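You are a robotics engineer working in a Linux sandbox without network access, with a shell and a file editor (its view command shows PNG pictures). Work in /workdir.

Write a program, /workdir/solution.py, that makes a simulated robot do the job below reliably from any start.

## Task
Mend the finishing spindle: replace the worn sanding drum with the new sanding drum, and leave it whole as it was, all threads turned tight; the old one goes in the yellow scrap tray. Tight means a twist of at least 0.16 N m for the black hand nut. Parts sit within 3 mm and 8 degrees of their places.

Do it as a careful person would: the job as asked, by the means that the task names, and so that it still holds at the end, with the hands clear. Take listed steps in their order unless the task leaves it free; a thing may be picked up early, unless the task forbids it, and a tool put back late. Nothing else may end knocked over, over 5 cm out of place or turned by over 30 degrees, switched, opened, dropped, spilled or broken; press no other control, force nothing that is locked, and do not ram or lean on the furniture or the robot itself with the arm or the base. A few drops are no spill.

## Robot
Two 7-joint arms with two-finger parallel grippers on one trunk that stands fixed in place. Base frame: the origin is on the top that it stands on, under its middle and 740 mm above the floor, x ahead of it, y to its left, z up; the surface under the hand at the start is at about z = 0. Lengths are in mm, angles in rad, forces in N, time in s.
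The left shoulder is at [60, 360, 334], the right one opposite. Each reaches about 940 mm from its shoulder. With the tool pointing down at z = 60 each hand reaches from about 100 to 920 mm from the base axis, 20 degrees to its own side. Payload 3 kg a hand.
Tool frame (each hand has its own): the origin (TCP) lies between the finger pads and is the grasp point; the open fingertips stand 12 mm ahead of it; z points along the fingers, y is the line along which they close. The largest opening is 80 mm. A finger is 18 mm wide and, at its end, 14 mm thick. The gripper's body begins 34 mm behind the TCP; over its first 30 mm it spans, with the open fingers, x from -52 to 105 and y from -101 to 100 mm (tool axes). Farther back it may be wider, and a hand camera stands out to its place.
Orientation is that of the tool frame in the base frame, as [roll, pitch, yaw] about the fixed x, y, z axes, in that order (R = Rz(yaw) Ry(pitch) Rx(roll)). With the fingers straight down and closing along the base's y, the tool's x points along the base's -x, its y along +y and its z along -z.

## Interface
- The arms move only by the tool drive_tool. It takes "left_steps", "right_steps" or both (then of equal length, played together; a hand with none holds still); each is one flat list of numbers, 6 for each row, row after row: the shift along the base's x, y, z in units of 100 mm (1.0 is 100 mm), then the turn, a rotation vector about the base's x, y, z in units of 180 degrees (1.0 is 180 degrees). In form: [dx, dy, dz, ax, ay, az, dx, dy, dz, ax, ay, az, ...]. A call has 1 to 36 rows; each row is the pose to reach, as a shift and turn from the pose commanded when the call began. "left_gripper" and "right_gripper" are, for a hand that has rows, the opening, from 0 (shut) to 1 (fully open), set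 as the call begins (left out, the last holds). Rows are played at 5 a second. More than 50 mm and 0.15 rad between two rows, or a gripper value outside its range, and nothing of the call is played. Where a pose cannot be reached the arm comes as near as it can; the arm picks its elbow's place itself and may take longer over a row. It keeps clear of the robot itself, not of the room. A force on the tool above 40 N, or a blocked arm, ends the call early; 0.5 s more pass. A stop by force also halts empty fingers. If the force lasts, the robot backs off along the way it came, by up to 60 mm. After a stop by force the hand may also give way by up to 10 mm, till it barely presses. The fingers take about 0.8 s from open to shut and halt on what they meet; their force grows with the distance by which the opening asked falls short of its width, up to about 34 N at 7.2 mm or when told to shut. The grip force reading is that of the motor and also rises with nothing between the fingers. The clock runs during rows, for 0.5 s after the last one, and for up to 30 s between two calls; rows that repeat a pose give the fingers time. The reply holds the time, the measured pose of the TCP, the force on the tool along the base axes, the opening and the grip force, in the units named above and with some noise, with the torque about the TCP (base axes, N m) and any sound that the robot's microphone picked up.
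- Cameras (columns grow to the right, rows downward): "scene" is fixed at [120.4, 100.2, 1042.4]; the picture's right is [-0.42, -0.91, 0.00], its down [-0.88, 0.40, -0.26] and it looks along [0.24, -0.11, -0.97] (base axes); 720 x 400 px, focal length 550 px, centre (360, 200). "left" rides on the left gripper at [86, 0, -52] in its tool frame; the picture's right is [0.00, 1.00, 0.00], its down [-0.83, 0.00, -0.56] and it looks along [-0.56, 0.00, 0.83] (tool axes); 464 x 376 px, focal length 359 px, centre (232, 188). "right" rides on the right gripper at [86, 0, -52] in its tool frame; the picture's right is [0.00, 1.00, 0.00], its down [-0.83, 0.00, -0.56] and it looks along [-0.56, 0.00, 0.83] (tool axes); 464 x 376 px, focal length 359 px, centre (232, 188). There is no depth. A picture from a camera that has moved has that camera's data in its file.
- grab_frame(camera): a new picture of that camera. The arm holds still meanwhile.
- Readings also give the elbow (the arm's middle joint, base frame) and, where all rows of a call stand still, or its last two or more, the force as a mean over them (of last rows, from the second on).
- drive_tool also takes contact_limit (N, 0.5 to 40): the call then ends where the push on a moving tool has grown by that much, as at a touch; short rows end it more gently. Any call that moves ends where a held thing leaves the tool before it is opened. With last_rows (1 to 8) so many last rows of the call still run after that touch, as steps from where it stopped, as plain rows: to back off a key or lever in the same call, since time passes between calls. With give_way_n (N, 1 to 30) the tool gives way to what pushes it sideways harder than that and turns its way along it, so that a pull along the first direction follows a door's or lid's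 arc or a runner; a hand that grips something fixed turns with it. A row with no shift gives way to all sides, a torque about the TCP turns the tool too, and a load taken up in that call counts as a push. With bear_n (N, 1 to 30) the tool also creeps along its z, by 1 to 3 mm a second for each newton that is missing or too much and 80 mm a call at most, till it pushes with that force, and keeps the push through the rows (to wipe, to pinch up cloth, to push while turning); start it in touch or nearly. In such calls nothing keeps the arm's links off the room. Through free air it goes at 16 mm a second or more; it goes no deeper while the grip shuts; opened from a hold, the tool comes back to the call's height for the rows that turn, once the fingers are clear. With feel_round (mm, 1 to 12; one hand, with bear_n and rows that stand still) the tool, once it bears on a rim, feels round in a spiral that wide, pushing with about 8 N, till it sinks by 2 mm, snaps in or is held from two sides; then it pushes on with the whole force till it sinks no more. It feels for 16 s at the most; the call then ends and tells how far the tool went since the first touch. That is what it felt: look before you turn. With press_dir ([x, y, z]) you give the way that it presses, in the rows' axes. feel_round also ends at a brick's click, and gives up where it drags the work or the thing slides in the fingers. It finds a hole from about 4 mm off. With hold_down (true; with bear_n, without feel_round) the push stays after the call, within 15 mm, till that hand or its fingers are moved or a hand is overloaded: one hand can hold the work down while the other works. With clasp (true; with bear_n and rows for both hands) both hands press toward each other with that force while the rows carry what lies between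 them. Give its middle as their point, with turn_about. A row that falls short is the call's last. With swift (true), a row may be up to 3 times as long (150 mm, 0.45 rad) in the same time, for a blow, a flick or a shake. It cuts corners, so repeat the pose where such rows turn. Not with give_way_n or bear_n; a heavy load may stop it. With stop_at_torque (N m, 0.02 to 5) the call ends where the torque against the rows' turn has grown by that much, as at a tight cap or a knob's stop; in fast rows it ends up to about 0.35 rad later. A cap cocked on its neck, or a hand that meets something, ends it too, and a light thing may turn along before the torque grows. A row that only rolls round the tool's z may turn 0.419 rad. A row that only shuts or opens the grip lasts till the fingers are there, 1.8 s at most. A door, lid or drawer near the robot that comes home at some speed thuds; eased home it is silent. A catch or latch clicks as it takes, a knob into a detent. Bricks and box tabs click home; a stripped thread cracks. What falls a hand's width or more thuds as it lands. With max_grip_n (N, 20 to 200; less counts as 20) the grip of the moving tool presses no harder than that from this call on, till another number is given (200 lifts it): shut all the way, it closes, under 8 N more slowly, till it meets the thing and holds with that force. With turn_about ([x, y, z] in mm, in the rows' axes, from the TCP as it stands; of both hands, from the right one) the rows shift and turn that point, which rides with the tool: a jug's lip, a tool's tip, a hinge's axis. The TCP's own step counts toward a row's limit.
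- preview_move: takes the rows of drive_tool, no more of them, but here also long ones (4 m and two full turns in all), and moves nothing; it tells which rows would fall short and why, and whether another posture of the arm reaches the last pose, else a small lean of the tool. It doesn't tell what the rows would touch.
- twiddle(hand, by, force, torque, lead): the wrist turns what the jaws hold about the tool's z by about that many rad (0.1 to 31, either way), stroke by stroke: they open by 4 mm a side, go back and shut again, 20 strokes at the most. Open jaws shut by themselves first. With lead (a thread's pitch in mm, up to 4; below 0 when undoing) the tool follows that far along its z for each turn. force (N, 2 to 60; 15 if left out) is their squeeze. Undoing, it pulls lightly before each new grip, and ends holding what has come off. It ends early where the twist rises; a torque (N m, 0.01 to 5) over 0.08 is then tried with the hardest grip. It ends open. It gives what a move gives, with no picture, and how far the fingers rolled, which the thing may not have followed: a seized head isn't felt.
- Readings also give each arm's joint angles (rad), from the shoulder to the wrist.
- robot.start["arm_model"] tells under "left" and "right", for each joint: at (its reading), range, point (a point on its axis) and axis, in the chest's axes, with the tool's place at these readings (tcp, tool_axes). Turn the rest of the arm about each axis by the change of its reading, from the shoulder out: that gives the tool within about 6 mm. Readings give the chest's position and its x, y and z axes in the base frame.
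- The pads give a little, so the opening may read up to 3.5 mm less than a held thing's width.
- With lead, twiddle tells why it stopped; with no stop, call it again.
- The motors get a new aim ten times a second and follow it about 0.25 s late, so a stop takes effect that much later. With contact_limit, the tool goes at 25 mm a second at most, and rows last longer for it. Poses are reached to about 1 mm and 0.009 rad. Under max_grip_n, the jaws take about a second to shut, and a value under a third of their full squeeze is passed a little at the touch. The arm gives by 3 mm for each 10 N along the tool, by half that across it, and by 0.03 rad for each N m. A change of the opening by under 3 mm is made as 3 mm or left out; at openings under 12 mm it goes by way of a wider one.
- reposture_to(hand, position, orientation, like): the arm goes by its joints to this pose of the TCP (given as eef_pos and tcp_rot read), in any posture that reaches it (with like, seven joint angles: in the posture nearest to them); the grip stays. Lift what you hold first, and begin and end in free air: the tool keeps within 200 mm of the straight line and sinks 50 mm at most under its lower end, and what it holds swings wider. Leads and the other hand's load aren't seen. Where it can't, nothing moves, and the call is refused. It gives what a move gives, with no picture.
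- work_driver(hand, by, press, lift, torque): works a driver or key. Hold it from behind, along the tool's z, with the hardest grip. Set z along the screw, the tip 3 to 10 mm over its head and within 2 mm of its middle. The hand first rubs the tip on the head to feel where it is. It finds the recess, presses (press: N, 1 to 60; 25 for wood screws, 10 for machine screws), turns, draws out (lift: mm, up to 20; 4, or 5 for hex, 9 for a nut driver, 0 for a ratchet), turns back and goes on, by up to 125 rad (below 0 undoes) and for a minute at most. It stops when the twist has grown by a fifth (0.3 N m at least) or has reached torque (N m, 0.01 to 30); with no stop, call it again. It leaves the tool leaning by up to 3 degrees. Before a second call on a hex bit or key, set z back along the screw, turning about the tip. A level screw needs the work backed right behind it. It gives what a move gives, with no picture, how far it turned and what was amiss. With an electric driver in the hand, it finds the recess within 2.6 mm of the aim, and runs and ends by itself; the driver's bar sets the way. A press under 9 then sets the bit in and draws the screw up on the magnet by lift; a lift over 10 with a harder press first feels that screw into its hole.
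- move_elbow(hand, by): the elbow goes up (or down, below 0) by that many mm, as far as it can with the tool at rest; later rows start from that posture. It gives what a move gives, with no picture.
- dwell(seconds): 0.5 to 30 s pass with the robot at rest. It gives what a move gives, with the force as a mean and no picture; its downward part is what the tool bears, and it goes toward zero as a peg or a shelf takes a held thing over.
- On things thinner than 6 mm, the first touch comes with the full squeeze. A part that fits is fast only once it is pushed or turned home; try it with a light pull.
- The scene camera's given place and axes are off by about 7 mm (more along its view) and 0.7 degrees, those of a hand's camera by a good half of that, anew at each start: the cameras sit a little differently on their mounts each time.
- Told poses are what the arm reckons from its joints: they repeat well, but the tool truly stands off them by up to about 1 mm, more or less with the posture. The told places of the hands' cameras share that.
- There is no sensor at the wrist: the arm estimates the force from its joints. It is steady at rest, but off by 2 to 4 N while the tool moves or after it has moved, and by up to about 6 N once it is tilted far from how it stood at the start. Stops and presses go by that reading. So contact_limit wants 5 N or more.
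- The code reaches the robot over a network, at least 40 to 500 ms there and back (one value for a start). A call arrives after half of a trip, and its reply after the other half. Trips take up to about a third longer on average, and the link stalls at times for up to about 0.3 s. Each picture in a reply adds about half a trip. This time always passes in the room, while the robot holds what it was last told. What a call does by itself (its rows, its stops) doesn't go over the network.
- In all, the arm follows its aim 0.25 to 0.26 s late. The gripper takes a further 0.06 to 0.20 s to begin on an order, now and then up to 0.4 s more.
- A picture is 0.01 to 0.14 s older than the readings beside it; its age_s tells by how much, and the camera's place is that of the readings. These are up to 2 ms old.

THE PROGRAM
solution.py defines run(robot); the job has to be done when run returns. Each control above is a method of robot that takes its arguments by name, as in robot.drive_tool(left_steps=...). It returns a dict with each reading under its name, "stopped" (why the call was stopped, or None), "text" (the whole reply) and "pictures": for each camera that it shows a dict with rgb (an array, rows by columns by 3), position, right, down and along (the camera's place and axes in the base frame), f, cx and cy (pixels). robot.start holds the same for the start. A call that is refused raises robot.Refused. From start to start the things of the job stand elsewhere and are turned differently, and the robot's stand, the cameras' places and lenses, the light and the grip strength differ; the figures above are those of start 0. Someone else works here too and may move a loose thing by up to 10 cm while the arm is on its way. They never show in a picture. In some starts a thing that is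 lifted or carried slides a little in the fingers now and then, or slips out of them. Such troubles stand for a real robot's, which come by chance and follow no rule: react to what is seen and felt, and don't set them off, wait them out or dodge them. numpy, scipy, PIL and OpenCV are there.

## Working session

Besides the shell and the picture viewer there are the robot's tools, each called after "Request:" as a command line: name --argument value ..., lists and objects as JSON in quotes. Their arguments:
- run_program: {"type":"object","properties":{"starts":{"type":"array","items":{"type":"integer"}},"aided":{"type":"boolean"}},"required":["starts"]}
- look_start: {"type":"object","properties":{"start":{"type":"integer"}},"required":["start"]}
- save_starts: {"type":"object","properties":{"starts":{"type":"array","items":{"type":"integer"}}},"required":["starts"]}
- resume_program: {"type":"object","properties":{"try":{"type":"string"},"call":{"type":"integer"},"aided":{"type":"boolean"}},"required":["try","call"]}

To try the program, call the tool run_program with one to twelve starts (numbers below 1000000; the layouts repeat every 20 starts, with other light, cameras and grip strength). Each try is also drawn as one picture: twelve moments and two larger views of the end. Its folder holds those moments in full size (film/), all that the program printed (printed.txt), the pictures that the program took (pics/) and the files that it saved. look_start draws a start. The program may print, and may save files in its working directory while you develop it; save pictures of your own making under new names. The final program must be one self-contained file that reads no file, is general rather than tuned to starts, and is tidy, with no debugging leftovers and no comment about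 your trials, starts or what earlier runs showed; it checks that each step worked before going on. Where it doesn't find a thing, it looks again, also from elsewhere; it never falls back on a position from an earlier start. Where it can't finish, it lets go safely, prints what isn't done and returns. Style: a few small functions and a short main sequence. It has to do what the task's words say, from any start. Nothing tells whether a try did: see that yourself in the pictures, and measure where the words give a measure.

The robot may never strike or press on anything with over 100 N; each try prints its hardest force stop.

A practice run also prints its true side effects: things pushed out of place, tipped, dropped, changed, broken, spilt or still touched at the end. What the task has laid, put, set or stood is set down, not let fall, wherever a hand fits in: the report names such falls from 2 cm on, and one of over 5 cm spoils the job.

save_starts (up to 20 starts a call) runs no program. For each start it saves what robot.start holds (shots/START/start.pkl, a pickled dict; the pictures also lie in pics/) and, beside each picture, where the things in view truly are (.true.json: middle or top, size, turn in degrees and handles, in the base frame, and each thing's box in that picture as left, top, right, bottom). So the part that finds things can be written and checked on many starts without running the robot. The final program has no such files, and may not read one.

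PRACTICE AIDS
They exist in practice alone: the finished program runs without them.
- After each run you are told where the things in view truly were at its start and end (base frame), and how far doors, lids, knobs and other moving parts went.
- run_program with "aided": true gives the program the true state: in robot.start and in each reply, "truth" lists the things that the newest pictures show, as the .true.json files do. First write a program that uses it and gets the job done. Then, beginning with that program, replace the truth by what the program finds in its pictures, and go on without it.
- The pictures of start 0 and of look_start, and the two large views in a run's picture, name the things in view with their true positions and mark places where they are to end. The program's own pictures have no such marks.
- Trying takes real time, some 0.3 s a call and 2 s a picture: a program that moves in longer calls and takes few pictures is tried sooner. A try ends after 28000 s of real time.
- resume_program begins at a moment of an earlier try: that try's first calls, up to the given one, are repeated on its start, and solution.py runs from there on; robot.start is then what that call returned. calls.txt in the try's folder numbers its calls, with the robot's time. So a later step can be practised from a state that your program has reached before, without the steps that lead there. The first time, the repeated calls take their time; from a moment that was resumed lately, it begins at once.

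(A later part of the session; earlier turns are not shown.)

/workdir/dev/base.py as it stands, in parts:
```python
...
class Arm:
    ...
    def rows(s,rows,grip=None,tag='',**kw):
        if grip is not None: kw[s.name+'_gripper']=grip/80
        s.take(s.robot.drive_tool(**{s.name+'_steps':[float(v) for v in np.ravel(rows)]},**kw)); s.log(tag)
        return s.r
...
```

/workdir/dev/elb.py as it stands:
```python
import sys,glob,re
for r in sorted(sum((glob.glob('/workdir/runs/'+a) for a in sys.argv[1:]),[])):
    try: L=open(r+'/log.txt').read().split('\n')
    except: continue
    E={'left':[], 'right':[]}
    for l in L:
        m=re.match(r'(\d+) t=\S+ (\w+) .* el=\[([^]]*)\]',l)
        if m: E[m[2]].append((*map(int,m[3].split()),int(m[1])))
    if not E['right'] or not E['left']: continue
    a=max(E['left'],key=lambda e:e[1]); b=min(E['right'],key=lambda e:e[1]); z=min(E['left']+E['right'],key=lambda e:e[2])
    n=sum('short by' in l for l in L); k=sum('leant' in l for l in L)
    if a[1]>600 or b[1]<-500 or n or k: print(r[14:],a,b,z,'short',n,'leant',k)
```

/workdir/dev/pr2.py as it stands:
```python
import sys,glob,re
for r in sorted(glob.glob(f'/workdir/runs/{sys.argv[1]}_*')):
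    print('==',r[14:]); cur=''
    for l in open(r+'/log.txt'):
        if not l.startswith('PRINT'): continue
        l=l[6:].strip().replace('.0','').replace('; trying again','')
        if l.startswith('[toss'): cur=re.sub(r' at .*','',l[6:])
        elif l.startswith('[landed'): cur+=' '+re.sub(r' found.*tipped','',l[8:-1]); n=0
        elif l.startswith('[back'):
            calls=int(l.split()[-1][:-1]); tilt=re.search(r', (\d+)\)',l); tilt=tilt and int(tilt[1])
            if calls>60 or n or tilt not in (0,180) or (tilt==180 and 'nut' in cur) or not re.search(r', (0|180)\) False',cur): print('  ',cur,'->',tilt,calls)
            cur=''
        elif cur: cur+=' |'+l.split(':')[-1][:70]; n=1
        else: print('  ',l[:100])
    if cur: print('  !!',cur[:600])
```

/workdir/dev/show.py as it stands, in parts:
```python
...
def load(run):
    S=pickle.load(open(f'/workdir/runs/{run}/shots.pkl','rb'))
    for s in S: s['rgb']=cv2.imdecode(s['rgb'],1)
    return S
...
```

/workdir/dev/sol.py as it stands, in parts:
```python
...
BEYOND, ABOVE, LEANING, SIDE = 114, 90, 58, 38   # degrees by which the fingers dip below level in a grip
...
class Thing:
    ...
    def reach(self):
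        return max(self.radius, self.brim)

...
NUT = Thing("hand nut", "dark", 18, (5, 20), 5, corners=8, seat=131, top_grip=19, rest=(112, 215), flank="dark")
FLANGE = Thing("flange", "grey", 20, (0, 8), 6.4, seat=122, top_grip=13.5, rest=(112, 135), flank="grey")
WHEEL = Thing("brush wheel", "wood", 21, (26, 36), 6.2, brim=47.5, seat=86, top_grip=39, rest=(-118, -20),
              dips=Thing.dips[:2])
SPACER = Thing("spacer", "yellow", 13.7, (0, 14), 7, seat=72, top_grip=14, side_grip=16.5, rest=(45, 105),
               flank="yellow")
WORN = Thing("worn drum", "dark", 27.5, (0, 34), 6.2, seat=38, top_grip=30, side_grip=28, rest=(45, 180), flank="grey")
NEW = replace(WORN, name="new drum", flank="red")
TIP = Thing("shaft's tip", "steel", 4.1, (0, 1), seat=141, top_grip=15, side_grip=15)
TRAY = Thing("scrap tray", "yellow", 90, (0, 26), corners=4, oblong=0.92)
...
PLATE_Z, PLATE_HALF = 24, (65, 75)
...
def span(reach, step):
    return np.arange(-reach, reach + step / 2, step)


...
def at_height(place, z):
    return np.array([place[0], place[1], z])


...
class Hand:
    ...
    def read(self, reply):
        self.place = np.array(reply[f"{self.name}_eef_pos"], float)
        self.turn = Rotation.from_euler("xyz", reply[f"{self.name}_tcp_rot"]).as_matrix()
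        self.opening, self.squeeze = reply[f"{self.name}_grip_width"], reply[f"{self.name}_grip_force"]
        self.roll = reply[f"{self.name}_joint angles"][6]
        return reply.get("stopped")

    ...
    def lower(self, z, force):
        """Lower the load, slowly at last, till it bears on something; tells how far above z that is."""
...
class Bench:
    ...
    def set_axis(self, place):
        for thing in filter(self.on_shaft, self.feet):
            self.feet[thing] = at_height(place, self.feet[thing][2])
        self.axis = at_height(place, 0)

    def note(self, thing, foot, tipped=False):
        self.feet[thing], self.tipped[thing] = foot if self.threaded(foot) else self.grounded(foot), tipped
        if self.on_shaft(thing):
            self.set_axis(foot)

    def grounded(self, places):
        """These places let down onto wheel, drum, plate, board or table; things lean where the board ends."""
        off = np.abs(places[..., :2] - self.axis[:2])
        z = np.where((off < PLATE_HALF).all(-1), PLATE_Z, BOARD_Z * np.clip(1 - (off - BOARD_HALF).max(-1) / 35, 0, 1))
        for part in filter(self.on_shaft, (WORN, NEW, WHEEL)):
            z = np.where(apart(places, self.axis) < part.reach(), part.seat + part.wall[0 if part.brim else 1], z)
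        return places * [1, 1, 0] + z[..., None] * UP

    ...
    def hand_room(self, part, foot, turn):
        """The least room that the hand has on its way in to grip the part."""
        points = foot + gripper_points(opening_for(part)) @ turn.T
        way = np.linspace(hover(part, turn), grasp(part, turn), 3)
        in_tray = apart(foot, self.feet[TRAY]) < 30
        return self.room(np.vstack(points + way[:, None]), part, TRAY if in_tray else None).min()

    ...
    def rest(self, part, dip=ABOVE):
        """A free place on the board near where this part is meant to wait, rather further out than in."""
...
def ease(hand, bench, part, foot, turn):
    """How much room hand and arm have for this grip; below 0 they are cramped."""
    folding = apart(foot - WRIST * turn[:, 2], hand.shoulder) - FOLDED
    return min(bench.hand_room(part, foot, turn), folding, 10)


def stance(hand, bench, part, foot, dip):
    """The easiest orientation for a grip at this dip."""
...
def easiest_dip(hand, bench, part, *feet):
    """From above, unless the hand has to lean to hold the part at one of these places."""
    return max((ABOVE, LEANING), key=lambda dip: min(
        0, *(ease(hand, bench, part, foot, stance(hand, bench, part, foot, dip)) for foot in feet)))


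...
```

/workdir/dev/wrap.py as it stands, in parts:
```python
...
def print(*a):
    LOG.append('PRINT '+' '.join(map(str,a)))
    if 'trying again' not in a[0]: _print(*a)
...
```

Request:
run_program --starts '[484,492,494,497,477,488]' --aided true

```text
start 484: the program ran to its end; ended at 446 s after 143 calls; force stops 0; side effects: none; picture: runs/057_start484/film.png
truly, at the start (base frame, mm): new sanding drum middle [205.0, -120.0, 29.0], turned 142.0 degrees; polishing brush wheel middle [270.0, 10.0, 104.0], turned -90.0 degrees; steel flange middle [270.0, 10.0, 126.0], turned -90.0 degrees; black hand nut middle [270.0, 10.0, 141.0], turned -90.0 degrees; scrap tray top [325.0, -165.0, 16.0], turned -90.0 degrees; spindle leaflet middle [539.0, -6.0, 133.0], turned -90.0 degrees; orange buffing cloth middle [386.0, -419.0, 15.0], its own corners [[335.0, -399.0, 1.0], [272.0, -452.0, 12.0], [486.0, -387.0, 1.0], [444.0, -318.0, 1.0]], 30% lying open; yellow scrap tray middle [325.0, -165.0, 25.0], turned -90.0 degrees
truly, at the end (base frame, mm): new sanding drum middle [205.0, -120.0, 29.0], turned 142.0 degrees; polishing brush wheel middle [270.0, 10.0, 104.0], turned -90.0 degrees; steel flange middle [187.0, 133.0, 16.0], turned -24.0 degrees; black hand nut middle [383.0, 225.0, 22.0], turned -92.0 degrees; scrap tray top [325.0, -165.0, 16.0], turned -90.0 degrees; blue work t-shirt middle [382.0, 493.0, 43.0], its own corners (two of the hem, then the upper outer ends) [[288.0, 485.0, 3.0], [392.0, 512.0, 2.0], [302.0, 363.0, 12.0], [313.0, 552.0, 1.0]], the middle of its top edge [492.0, 461.0, 4.0], 12% lying open; orange buffing cloth middle [386.0, -419.0, 15.0], its own corners [[335.0, -399.0, 1.0],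 [272.0, -452.0, 12.0], [486.0, -387.0, 1.0], [444.0, -318.0, 1.0]], 30% lying open
Stopped: there is no room for the hand at the flange. Not done: flange to the rest, brush wheel to the rest, spacer to the rest, worn drum to the tray, new drum to the spindle, spacer to the spindle, brush wheel to the spindle, flange to the spindle, hand nut to the spindle

start 492: the program ran to its end; ended at 2141 s after 1027 calls; force stops 0; side effects: spindle spacer was dropped, not set down; spindle worn was dropped, not set down; spindle flange was dropped, not set down; spindle drum was dropped, not set down; picture: runs/057_start492/film.png
truly, at the start (base frame, mm): new sanding drum middle [155.0, -170.0, 29.0], turned 162.0 degrees; polishing brush wheel middle [270.0, 10.0, 104.0], turned -90.0 degrees; steel flange middle [270.0, 10.0, 126.0], turned -90.0 degrees; black hand nut middle [270.0, 10.0, 141.0], turned -90.0 degrees; scrap tray top [325.0, -165.0, 16.0], turned -90.0 degrees; spindle leaflet middle [532.0, 66.0, 133.0], turned -88.0 degrees; orange buffing cloth middle [386.0, -419.0, 15.0], its own corners [[335.0, -399.0, 1.0], [272.0, -452.0, 12.0], [486.0, -387.0, 1.0], [444.0, -318.0, 1.0]], 30% lying open; spindle stand middle [270.0, 10.0, 77.0], turned -90.0 degrees; spindle board middle [270.0, 10.0, 6.0], turned -90.0 degrees
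truly, at the end (base frame, mm): polishing brush wheel middle [270.0, 11.0, 104.0], turned -158.0 degrees; steel flange middle [270.0, 11.0, 126.0], turned -37.0 degrees; black hand nut middle [270.0, 10.0, 141.0], turned -164.0 degrees; worn sanding drum middle [327.0, -167.0, 33.0], turned -56.0 degrees; scrap tray top [325.0, -165.0, 16.0], turned -90.0 degrees; blue work t-shirt middle [376.0, 493.0, 38.0], its own corners (two of the hem, then the upper outer ends) [[286.0, 484.0, 2.0], [393.0, 512.0, 2.0], [301.0, 362.0, 5.0], [313.0, 552.0, 1.0]], the middle of its top edge [492.0, 461.0, 4.0], 12% lying open; orange buffing cloth middle [386.0, -419.0, 15.0], its own corners [[335.0, -399.0, 1.0], [272.0, -452.0, 12.0], [486.0, -387.0, 1.0], [444.0, -318.0, 1.0]], 30% lying open
The new drum is fitted, the nut is tight and the worn drum is in the scrap tray.

start 494: the program ran to its end; ended at 642 s after 274 calls; force stops 0; side effects: none; picture: runs/057_start494/film.png
truly, at the start (base frame, mm): new sanding drum middle [147.0, -179.0, 29.0], turned -101.0 degrees; polishing brush wheel middle [270.0, 10.0, 104.0], turned -90.0 degrees; steel flange middle [270.0, 10.0, 126.0], turned -90.0 degrees; black hand nut middle [270.0, 10.0, 141.0], turned -90.0 degrees; scrap tray top [273.0, -165.0, 16.0], turned 75.0 degrees; spindle leaflet middle [532.0, -6.0, 133.0], turned -92.0 degrees; orange buffing cloth middle [386.0, -419.0, 15.0], its own corners [[335.0, -399.0, 1.0], [272.0, -452.0, 12.0], [486.0, -387.0, 1.0], [444.0, -318.0, 1.0]], 30% lying open; yellow scrap tray middle [273.0, -165.0, 25.0], turned 75.0 degrees
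truly, at the end (base frame, mm): new sanding drum middle [147.0, -179.0, 29.0], turned -101.0 degrees; brass spacer middle [270.0, 10.0, 79.0], turned -90.0 degrees; polishing brush wheel middle [109.0, 50.0, 19.0], turned -65.0 degrees; steel flange middle [382.0, 145.0, 16.0], turned -69.0 degrees; black hand nut middle [383.0, 225.0, 22.0], turned -98.0 degrees; worn sanding drum middle [270.0, 10.0, 55.0], turned -90.0 degrees; scrap tray top [273.0, -165.0, 16.0], turned 75.0 degrees; blue work t-shirt middle [382.0, 493.0, 40.0], its own corners (two of the hem, then the upper outer ends) [[288.0, 485.0, 3.0], [392.0, 512.0, 2.0], [302.0, 363.0, 12.0], [313.0, 552.0, 1.0]], the middle of its top edge [492.0, 461.0, 4.0], 12% lying open; orange buffing cloth middle [386.0, -419.0, 15.0], its own corners [[335.0, -399.0, 1.0], [272.0, -452.0, 12.0], [486.0, -387.0, 1.0], [444.0, -318.0, 1.0]], 30% lying open
Stopped: the right hand cannot reach [118.  82.  97.]. Not done: brush wheel to the rest, spacer to the rest, worn drum to the tray, new drum to the spindle, spacer to the spindle, brush wheel to the spindle, flange to the spindle, hand nut to the spindle

start 497: the program ran to its end; ended at 2235 s after 945 calls; force stops 0; side effects: spindle drum was dropped, not set down; spindle worn was dropped, not set down; spindle flange was dropped, not set down; spindle spacer was dropped, not set down; spindle brush was dropped, not set down; picture: runs/057_start497/film.png
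truly, at the start (base frame, mm): new sanding drum middle [184.0, -216.0, 29.0], turned -35.0 degrees; polishing brush wheel middle [320.0, -40.0, 104.0], turned -90.0 degrees; steel flange middle [320.0, -40.0, 126.0], turned -90.0 degrees; black hand nut middle [320.0, -40.0, 141.0], turned -90.0 degrees; scrap tray top [375.0, -215.0, 16.0], turned -90.0 degrees; spindle leaflet middle [578.0, -45.0, 133.0], turned -89.0 degrees; spindle stand middle [320.0, -40.0, 77.0], turned -90.0 degrees; spindle board middle [320.0, -40.0, 6.0], turned -90.0 degrees; orange buffing cloth middle [436.0, -469.0, 15.0], its own corners [[385.0, -449.0, 1.0], [322.0, -502.0, 12.0], [536.0, -437.0, 1.0], [494.0, -368.0, 1.0]], 30% lying open; yellow scrap tray middle [375.0, -215.0, 25.0], turned -90.0 degrees
truly, at the end (base frame, mm): polishing brush wheel middle [321.0, -42.0, 104.0], turned -68.0 degrees; steel flange middle [320.0, -42.0, 126.0], turned -113.0 degrees; black hand nut middle [320.0, -43.0, 141.0], turned -113.0 degrees; worn sanding drum middle [376.0, -217.0, 33.0], turned -31.0 degrees; scrap tray top [375.0, -215.0, 16.0], turned -90.0 degrees; blue work t-shirt middle [432.0, 443.0, 44.0], its own corners (two of the hem, then the upper outer ends) [[338.0, 435.0, 4.0], [442.0, 462.0, 2.0], [351.0, 314.0, 12.0], [363.0, 502.0, 1.0]], the middle of its top edge [542.0, 411.0, 4.0], 12% lying open; orange buffing cloth middle [436.0, -469.0, 15.0], its own corners [[385.0, -449.0, 1.0], [322.0, -502.0, 12.0], [536.0, -437.0, 1.0], [494.0, -368.0, 1.0]], 30% lying open
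The new drum is fitted, the nut is tight and the worn drum is in the scrap tray.

start 477: the program ran to its end; ended at 411 s after 153 calls; force stops 0; side effects: none; picture: runs/057_start477/film.png
truly, at the start (base frame, mm): new sanding drum middle [184.0, -216.0, 29.0], turned -35.0 degrees; polishing brush wheel middle [320.0, -40.0, 104.0], turned -90.0 degrees; steel flange middle [320.0, -40.0, 126.0], turned -90.0 degrees; black hand nut middle [320.0, -40.0, 141.0], turned -90.0 degrees; scrap tray top [375.0, -215.0, 16.0], turned -90.0 degrees; spindle leaflet middle [578.0, -45.0, 133.0], turned -89.0 degrees; orange buffing cloth middle [436.0, -469.0, 15.0], its own corners [[385.0, -449.0, 1.0], [322.0, -502.0, 12.0], [536.0, -437.0, 1.0], [494.0, -368.0, 1.0]], 30% lying open; yellow scrap tray middle [375.0, -215.0, 25.0], turned -90.0 degrees; spindle stand middle [320.0, -40.0, 77.0], turned -90.0 degrees; spindle board middle [320.0, -40.0, 6.0], turned -90.0 degrees
truly, at the end (base frame, mm): new sanding drum middle [184.0, -216.0, 29.0], turned -35.0 degrees; polishing brush wheel middle [320.0, -40.0, 104.0], turned -90.0 degrees; steel flange middle [366.0, 11.0, 28.0], turned -26.0 degrees; black hand nut middle [431.0, 174.0, 22.0], turned -93.0 degrees; scrap tray top [375.0, -215.0, 16.0], turned -90.0 degrees; blue work t-shirt middle [432.0, 443.0, 44.0], its own corners (two of the hem, then the upper outer ends) [[338.0, 435.0, 4.0], [442.0, 462.0, 2.0], [351.0, 314.0, 12.0], [363.0, 502.0, 1.0]], the middle of its top edge [542.0, 411.0, 4.0], 12% lying open; orange buffing cloth middle [436.0, -469.0, 15.0], its own corners [[385.0, -449.0, 1.0], [322.0, -502.0, 12.0], [536.0, -437.0, 1.0], [494.0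, -368.0, 1.0]], 30% lying open
Stopped: there is no room for the hand at the flange. Not done: flange to the rest, brush wheel to the rest, spacer to the rest, worn drum to the tray, new drum to the spindle, spacer to the spindle, brush wheel to the spindle, flange to the spindle, hand nut to the spindle

start 488: the program ran to its end; ended at 2113 s after 1018 calls; force stops 0; side effects: spindle drum was dropped, not set down; spindle brush was dropped, not set down; spindle spacer was dropped, not set down; spindle flange was dropped, not set down; spindle worn was dropped, not set down; picture: runs/057_start488/film.png
truly, at the start (base frame, mm): new sanding drum middle [301.0, 10.0, 29.0], turned 50.0 degrees; polishing brush wheel middle [370.0, 160.0, 104.0], turned -90.0 degrees; steel flange middle [370.0, 160.0, 126.0], turned -90.0 degrees; black hand nut middle [370.0, 160.0, 141.0], turned -90.0 degrees; worn sanding drum middle [370.0, 160.0, 55.0], turned -90.0 degrees; scrap tray top [425.0, -15.0, 16.0], turned -90.0 degrees; yellow scrap tray middle [425.0, -15.0, 25.0], turned -90.0 degrees; blue work t-shirt middle [482.0, 643.0, 44.0], its own corners (two of the hem, then the upper outer ends) [[388.0, 635.0, 4.0], [492.0, 662.0, 2.0], [401.0, 514.0, 12.0], [413.0, 702.0, 1.0]], the middle of its top edge [592.0, 611.0, 4.0], 12% lying open; spindle leaflet middle [628.0, 220.0, 133.0], turned -91.0 degrees; spindle stand middle [370.0, 160.0, 77.0], turned -90.0 degrees; spindle board middle [370.0, 160.0, 6.0], turned -90.0 degrees; orange buffing cloth middle [486.0, -269.0, 15.0], its own corners [[435.0, -249.0, 1.0], [372.0, -302.0, 12.0], [586.0, -237.0, 1.0], [544.0, -168.0, 1.0]], 30% lying open
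truly, at the end (base frame, mm): new sanding drum middle [371.0, 160.0, 55.0], turned 93.0 degrees; polishing brush wheel middle [371.0, 160.0, 104.0], turned -68.0 degrees; steel flange middle [370.0, 160.0, 126.0], turned 112.0 degrees; black hand nut middle [370.0, 160.0, 141.0], turned -114.0 degrees; worn sanding drum middle [427.0, -18.0, 33.0], turned 66.0 degrees; scrap tray top [425.0, -15.0, 16.0], turned -90.0 degrees; blue work t-shirt middle [482.0, 643.0, 44.0], its own corners (two of the hem, then the upper outer ends) [[388.0, 635.0, 4.0], [492.0, 662.0, 2.0], [401.0, 514.0, 12.0], [413.0, 702.0, 1.0]], the middle of its top edge [592.0, 611.0, 4.0], 12% lying open; orange buffing cloth middle [486.0, -269.0, 15.0], its own corners [[435.0, -249.0, 1.0], [372.0, -302.0, 12.0], [586.0, -237.0, 1.0], [544.0, -168.0, 1.0]], 30% lying open
The new drum is fitted, the nut is tight and the worn drum is in the scrap tray.
```

```bash
cd /workdir; python3 dev/pr2.py 057 | cut -c1-220; python3 dev/elb.py '057*'; grep -v "REV" runs/057_start494/log.txt | tail -28 | head -16 | sed -E 's/ w=.* q=/ q=/' | cut -c1-280; grep -n "SEE\|PRINT" runs/057_start484/log.txt | tail -5
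```

```text
== 057_start477
  !! real flange ([366, 11, 28], 180) False |[FAILED there is no room for the hand at the flange ([366, 11, 28], 18 | flange to the rest, brush wheel to the rest, spacer to the rest, worn
== 057_start484
  !! lay flange ([235, 205, 16], 0) False | it slipped out of the fingers | it was not where it had been |[FAILED there is no room for the hand at the flange ([187, 133, 16], 0 | flange to the rest, brush wheel to the re
== 057_start488
   real brush wheel ([298, 149, 40], 28) False -> 0 29
   real brush wheel ([263, 144, 30], 1) False -> 0 29
   real brush wheel ([283, 150, 35], 20) False -> 1 29
   real worn drum ([380, 211, 44], 8) False -> 0 31
   real worn drum ([382, 259, 41], 147) False -> 180 55
   new drum: it slipped out of the fingers
   real new drum ([391, 325, 40], 90) True | it slipped out of the fingers -> 0 67
   flange: it slipped out of the fingers
   The new drum is fitted, the nut is tight and the worn drum is in the scrap tray.
== 057_start492
   real flange ([416, 132, 13], 148) False -> 180 57
   real brush wheel ([276, 72, 51], 43) False -> 0 49
   real brush wheel ([182, 58, 31], 178) False -> 180 30
   real spacer ([355, 202, 19], 0) False | it slipped out of the fingers -> 0 60
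   real worn drum ([293, 124, 39], 26) False -> 0 55
   real new drum ([299, 412, 28], 93) True -> 180 36
   The new drum is fitted, the nut is tight and the worn drum is in the scrap tray.
== 057_start494
  !! real brush wheel ([109, 50, 19], 178) False |[FAILED the right hand cannot reach [118.  82.  97.] ([109, 50, 19], 1 | brush wheel to the rest, spacer to the rest, worn drum to the tray, n
== 057_start497
   real flange ([417, 70, 16], 180) False | it slipped out of the fingers -> 180 51
   real brush wheel ([271, 9, 49], 27) False -> 0 29
   real brush wheel ([247, 32, 38], 24) False | the fingers missed it -> 0 46
   real worn drum ([340, 45, 37], 160) False -> 180 59
   real worn drum ([334, 16, 43], 174) False -> 180 33
   real new drum ([335, 42, 38], 24) False -> 0 34
   The new drum is fitted, the nut is tight and the worn drum is in the scrap tray.
057_start492 (88, 661, 457, 642) (-23, -393, 648, 921) (286, 577, 427, 522) short 0 leant 0
057_start494 (10, 464, 639, 98) (-59, -381, 637, 4) (298, 265, 537, 94) short 2 leant 0
249 t=608.5 right repos p=[269.6, 10.4, 379.8] q=[ 0.1 -0.3  0.7  2.2  0.5  1.6  0.7] el=[  25 -313  655]  
  SEE #34 search brush wheel like 1.00 at [112.7  50.8   6.4] err [3.7 0.8] true ([109.0, 50.0, 19.0], 178)
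PRINT [landed ([109.0, 50.0, 19.0], 178) found [113.  51.   6.] tipped False]
251 t=609.7 right drive p=[269.4, 10.6, 379.8] q=[ 0.1 -0.3  0.7  2.2  0.5  1.6  0.7] el=[  25 -313  655]  
252 t=611.2 right drive p=[260.1, 79.8, 380.3] q=[ 0.2 -0.1  0.8  2.   0.5  1.5  0.8] el=[  76 -298  654]  
253 t=612.1 right repos p=[259.9, 79.8, 380.3] q=[ 0.2 -0.1  0.8  2.   0.5  1.5  0.8] el=[  76 -299  654]  
255 t=613.4 right drive p=[259.9, 50.3, 380.0] q=[ 0.2 -0.2  0.7  2.1  0.5  1.5  0.8] el=[  49 -306  656]  
256 t=614.2 right repos p=[259.9, 50.4, 379.9] q=[ 0.2 -0.2  0.7  2.1  0.5  1.5  0.8] el=[  49 -306  656]  
  SEE #36 near brush wheel like 1.00 at [112.5  51.4   6.1] err [3.5 1.4] true ([109.0, 50.0, 19.0], 178)
258 t=615.6 right drive p=[259.9, 50.4, 379.9] q=[ 0.2 -0.2  0.7  2.1  0.5  1.5  0.8] el=[  49 -306  656]  
259 t=619.0 right drive p=[117.5, 81.2, 200.3] q=[ 0.6  0.3  0.9  2.1 -0.2  1.4  0.2] el=[ 149 -225  618]  
260 t=619.9 right drive p=[117.6, 81.2, 200.4] q=[ 0.6  0.3  0.9  2.1 -0.2  1.4  0.2] el=[ 148 -225  618] lim ['right hand out of reach, approached as far as the arm can: row 1 (row 1: the arm would meet the other arm; short by 34.0 mm and 0.0 rad)']
261 t=620.8 right drive p=[117.6, 81.3, 200.4] q=[ 0.6  0.3  0.9  2.1 -0.2  1.4  0.2] el=[ 148 -225  618] lim ['right hand out of reach, approached as far as the arm can: row 1 (row 1: the arm would meet the other arm; short by 34.0 mm and 0.0 rad)']
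PRINT [FAILED the right hand cannot reach [118.  82.  97.] ([109.0, 50.0, 19.0], 178)]
PRINT Stopped: the right hand cannot reach [118.  82.  97.]. Not done: brush wheel to the rest, spacer to the rest, worn drum to the tray, new drum to the spindle, spacer to the spindle, brush wheel to the spindle, flange to the spindle, hand nut to the spindle
262 t=622.0 left drive p=[399.6, 570.6, 379.8] q=[-0.2 -0.5 -0.3  2.4 -0.2  1.2 -0. ] el=[-33 372 647]  
128:  SEE #18 near flange LYING like 0.00 at [216.5 181.8  12. ] err [29.5 48.8] true ([187.0, 133.0, 16.0], 0)
131:  SEE #19 search flange like 0.99 at [192.  133.3  12. ] err [5.  0.3] true ([187.0, 133.0, 16.0], 0)
132:PRINT flange: it was not where it had been; trying again
140:PRINT [FAILED there is no room for the hand at the flange ([187.0, 133.0, 16.0], 0)]
141:PRINT Stopped: there is no room for the hand at the flange. Not done: flange to the rest, brush wheel to the rest, spacer to the rest, worn drum to the tray, new drum to the spindle, spacer to the spindle, brush wheel to the spindle, flange to the spindle, hand nut to the spindle
```

```bash
cd /workdir && sed -n 1,60p dev/plan2.py; grep -h "not where it had been" runs/04[3-8]*/log.txt runs/048*/printed.txt | sort | uniq -c
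```

```text
import sys,pickle; sys.path.insert(0,'/workdir/dev')
from sol import *
class R: start=pickle.load(open('/workdir/shots/0/start.pkl','rb'))
H={n:Hand(R,n) for n in('left','right')}
def scene(S,stage):
    b=Bench(); b.set_axis(np.array(S+(0,),float))
    for t in (WORN,SPACER,WHEEL,FLANGE,TIP,NUT): b.note(t,at_height(b.axis,t.seat))
    b.note(TRAY,b.axis+(55,-175,12))
    for p in (NUT,FLANGE,WHEEL,SPACER,WORN)[:stage]:
        f=b.rest(p); b.note(p,f)
    return b
for S in ((320,160),(270,10),(370,60)):
  rows={}
  for p,stage in ((NUT,5),(FLANGE,5),(SPACER,5),(WORN,5)):
    b=scene(S,stage); old=b.feet[p].copy()
    for dx in span(100,25):
        line=''
        for dy in span(100,25)[::-1]:
            f=b.grounded(old+(dx,dy,0))
            if np.hypot(dx,dy)>101 or b.room(f[None],p)[0]<p.radius+3 or f[2]==PLATE_Z or f[0]>S[0]+140: line+=' '; continue
            b.note(p,f)
            dip=easiest_dip(H['left'],b,p,f,b.feet[TRAY] if p is WORN else old); T=stance(H['left'],b,p,f,dip)
            room=b.hand_room(p,f,T); e=ease(H['left'],b,p,f,T)
            line+='X' if room<-4 else 'f' if e<-15 else 'c' if e<0 else 'L' if dip==LEANING else '.'
        rows[dx]=rows.get(dx,'')+line+' | '
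  print(S,'nut flange spacer worn (x down, y leftwards)')
  for dx in rows: print(rows[dx])
      1 PRINT spacer: the spindle was not where it had been; trying again
      1 worn drum: it was not where it had been; trying again
```

```bash
cd /workdir && cat > dev/plan3.py <<'EOF'
import sys,pickle; sys.path.insert(0,'/workdir/dev')
from sol import *
class R: start=pickle.load(open('/workdir/shots/0/start.pkl','rb'))
H={n:Hand(R,n) for n in('left','right')}
def scene(S,part):
    b=Bench(); b.set_axis(np.array(S+(0,),float))
    for t in (WORN,SPACER,WHEEL,FLANGE,TIP,NUT): b.note(t,at_height(b.axis,t.seat))
    b.note(TRAY,b.axis+(55,-175,12)); b.note(NEW,b.axis+(-90,-170,12))
    for p in (NUT,FLANGE,WHEEL,SPACER,WORN): b.note(p,b.rest(p))
    if part is WORN: return b
    b.note(WORN,b.feet[TRAY]); b.note(NEW,b.rest(NEW))
    for p in (NEW,SPACER,WHEEL,FLANGE,NUT):
        if p is part: return b
        b.note(p,at_height(b.axis,p.seat))
def job(a):
    S,p=a; p={t.name:t for t in (WORN,NEW,SPACER,WHEEL,FLANGE,NUT)}[p]
    b=scene(S,p); old=b.feet[p].copy(); rows=[]
    for dx in span(100,25):
        line=''
        for dy in span(100,25)[::-1]:
            f=b.grounded(old+(dx,dy,0))
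            if np.hypot(dx,dy)>101 or b.room(f[None],p)[0]<p.reach()+3 or f[2]>=PLATE_Z or f[0]>S[0]+140: line+=' '; continue
            b.note(p,f)
            def t(h):
                dip=easiest_dip(h,b,p,f,old); T=stance(h,b,p,f,dip)
                return b.hand_room(p,f,T), ease(h,b,p,f,T), dip
            room,e,dip=t(H['right' if p is WHEEL else 'left'])
            c='X' if room<-4 else 'F' if e<-15 else 'c' if e<0 else 'l' if dip==LEANING else '.'
            if c in 'XF' and t(H['left' if p is WHEEL else 'right'])[1]>-4: c=c.lower()
            line+=c
        rows.append(line)
    return rows
from multiprocessing import Pool
P=Pool(2)
for S in ((320,160),(270,10),(370,60),(370,160)):
    N=['worn drum','spacer','brush wheel','flange','hand nut']; print(S,N)
    for r in zip(*P.map(job,[(S,n) for n in N])): print(' | '.join(r))
EOF
time python3 dev/plan3.py
```

```text
(320, 160) ['worn drum', 'spacer', 'brush wheel', 'flange', 'hand nut']
    l     |     c     |     .     |     l     |     l    
  lllll   |   llc     |   .....   |   ll..    |   .llll  
 llllll   |  lllc     |  .......  |  .....    |  ....... 
 lllll    |  llll     |  .......  |    ...    |  ....... 
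......    | .....     | ......... |    ...... | .........
 .  .     |  ....     |           |    .....  |   ...... 
          |  .   ...  |           |           |          
          |      ..   |           |           |          
          |           |           |           |          
(270, 10) ['worn drum', 'spacer', 'brush wheel', 'flange', 'hand nut']
    l     |     c     |           |     .     |     l    
  lllll   |   ll.     |   ..      |   l...    |   llll.  
 lllll.   |  ll..     |  ...l     |  .....    |  lll.... 
 llll.    |  l...     |  ......c  |    ...    |  ....... 
llll..    | l....     | ......... |    ...... | .........
 l  .     |  ....     |  .        |    .....  |   ...... 
          |  .   ...  |  .        |           |          
          |      ..   |           |           |          
          |           |           |           |          
(370, 60) ['worn drum', 'spacer', 'brush wheel', 'flange', 'hand nut']
    l     |     .     |     .     |     .     |     .    
  ll...   |   ...     |   .....   |   ....    |   .....  
 ......   |  ....     |  .......  |  .....    |  ....... 
 .....    |  ....     |  .......  |    ...    |  ....... 
......    | .....     | ......... |    ...... | .........
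 .  .     |  ....     |           |    .....  |   ...... 
          |  .   ...  |           |           |          
          |      ..   |           |           |          
          |           |           |           |          
(370, 160) ['worn drum', 'spacer', 'brush wheel', 'flange', 'hand nut']
    l     |     c     |     .     |     .     |     .    
  lllll   |   lll     |   .....   |   ....    |   .....  
 ......   |  ....     |  .......  |  .....    |  ....... 
 .....    |  ....     |  .......  |    ...    |  ....... 
......    | .....     | ......... |    ...... | .........
 .  .     |  ....     |           |    .....  |   ...... 
          |  .   ...  |           |           |          
          |      ..   |           |           |          
          |           |           |           |          
real	0m36.646s
user	0m52.663s
sys	0m6.302s
```

```bash
cd /workdir && awk 'length>120' dev/sol.py; python3 - <<'EOF'
import ast,re
s=open('/workdir/dev/sol.py').read(); t=ast.parse(s)
names=[n.name for n in ast.walk(t) if isinstance(n,(ast.FunctionDef,ast.ClassDef))]+[n.id for b in t.body if isinstance(b,ast.Assign) for n in ast.walk(b.targets[0]) if isinstance(n,ast.Name)]
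print([n for n in names if len(re.findall(r'\b'+n+r'\b',s))<2])
EOF
cp dev/sol.py solution.py; cp dev/sol.py dev/sol_v058.py; wc -l solution.py
```

```text
[]
842 solution.py
```

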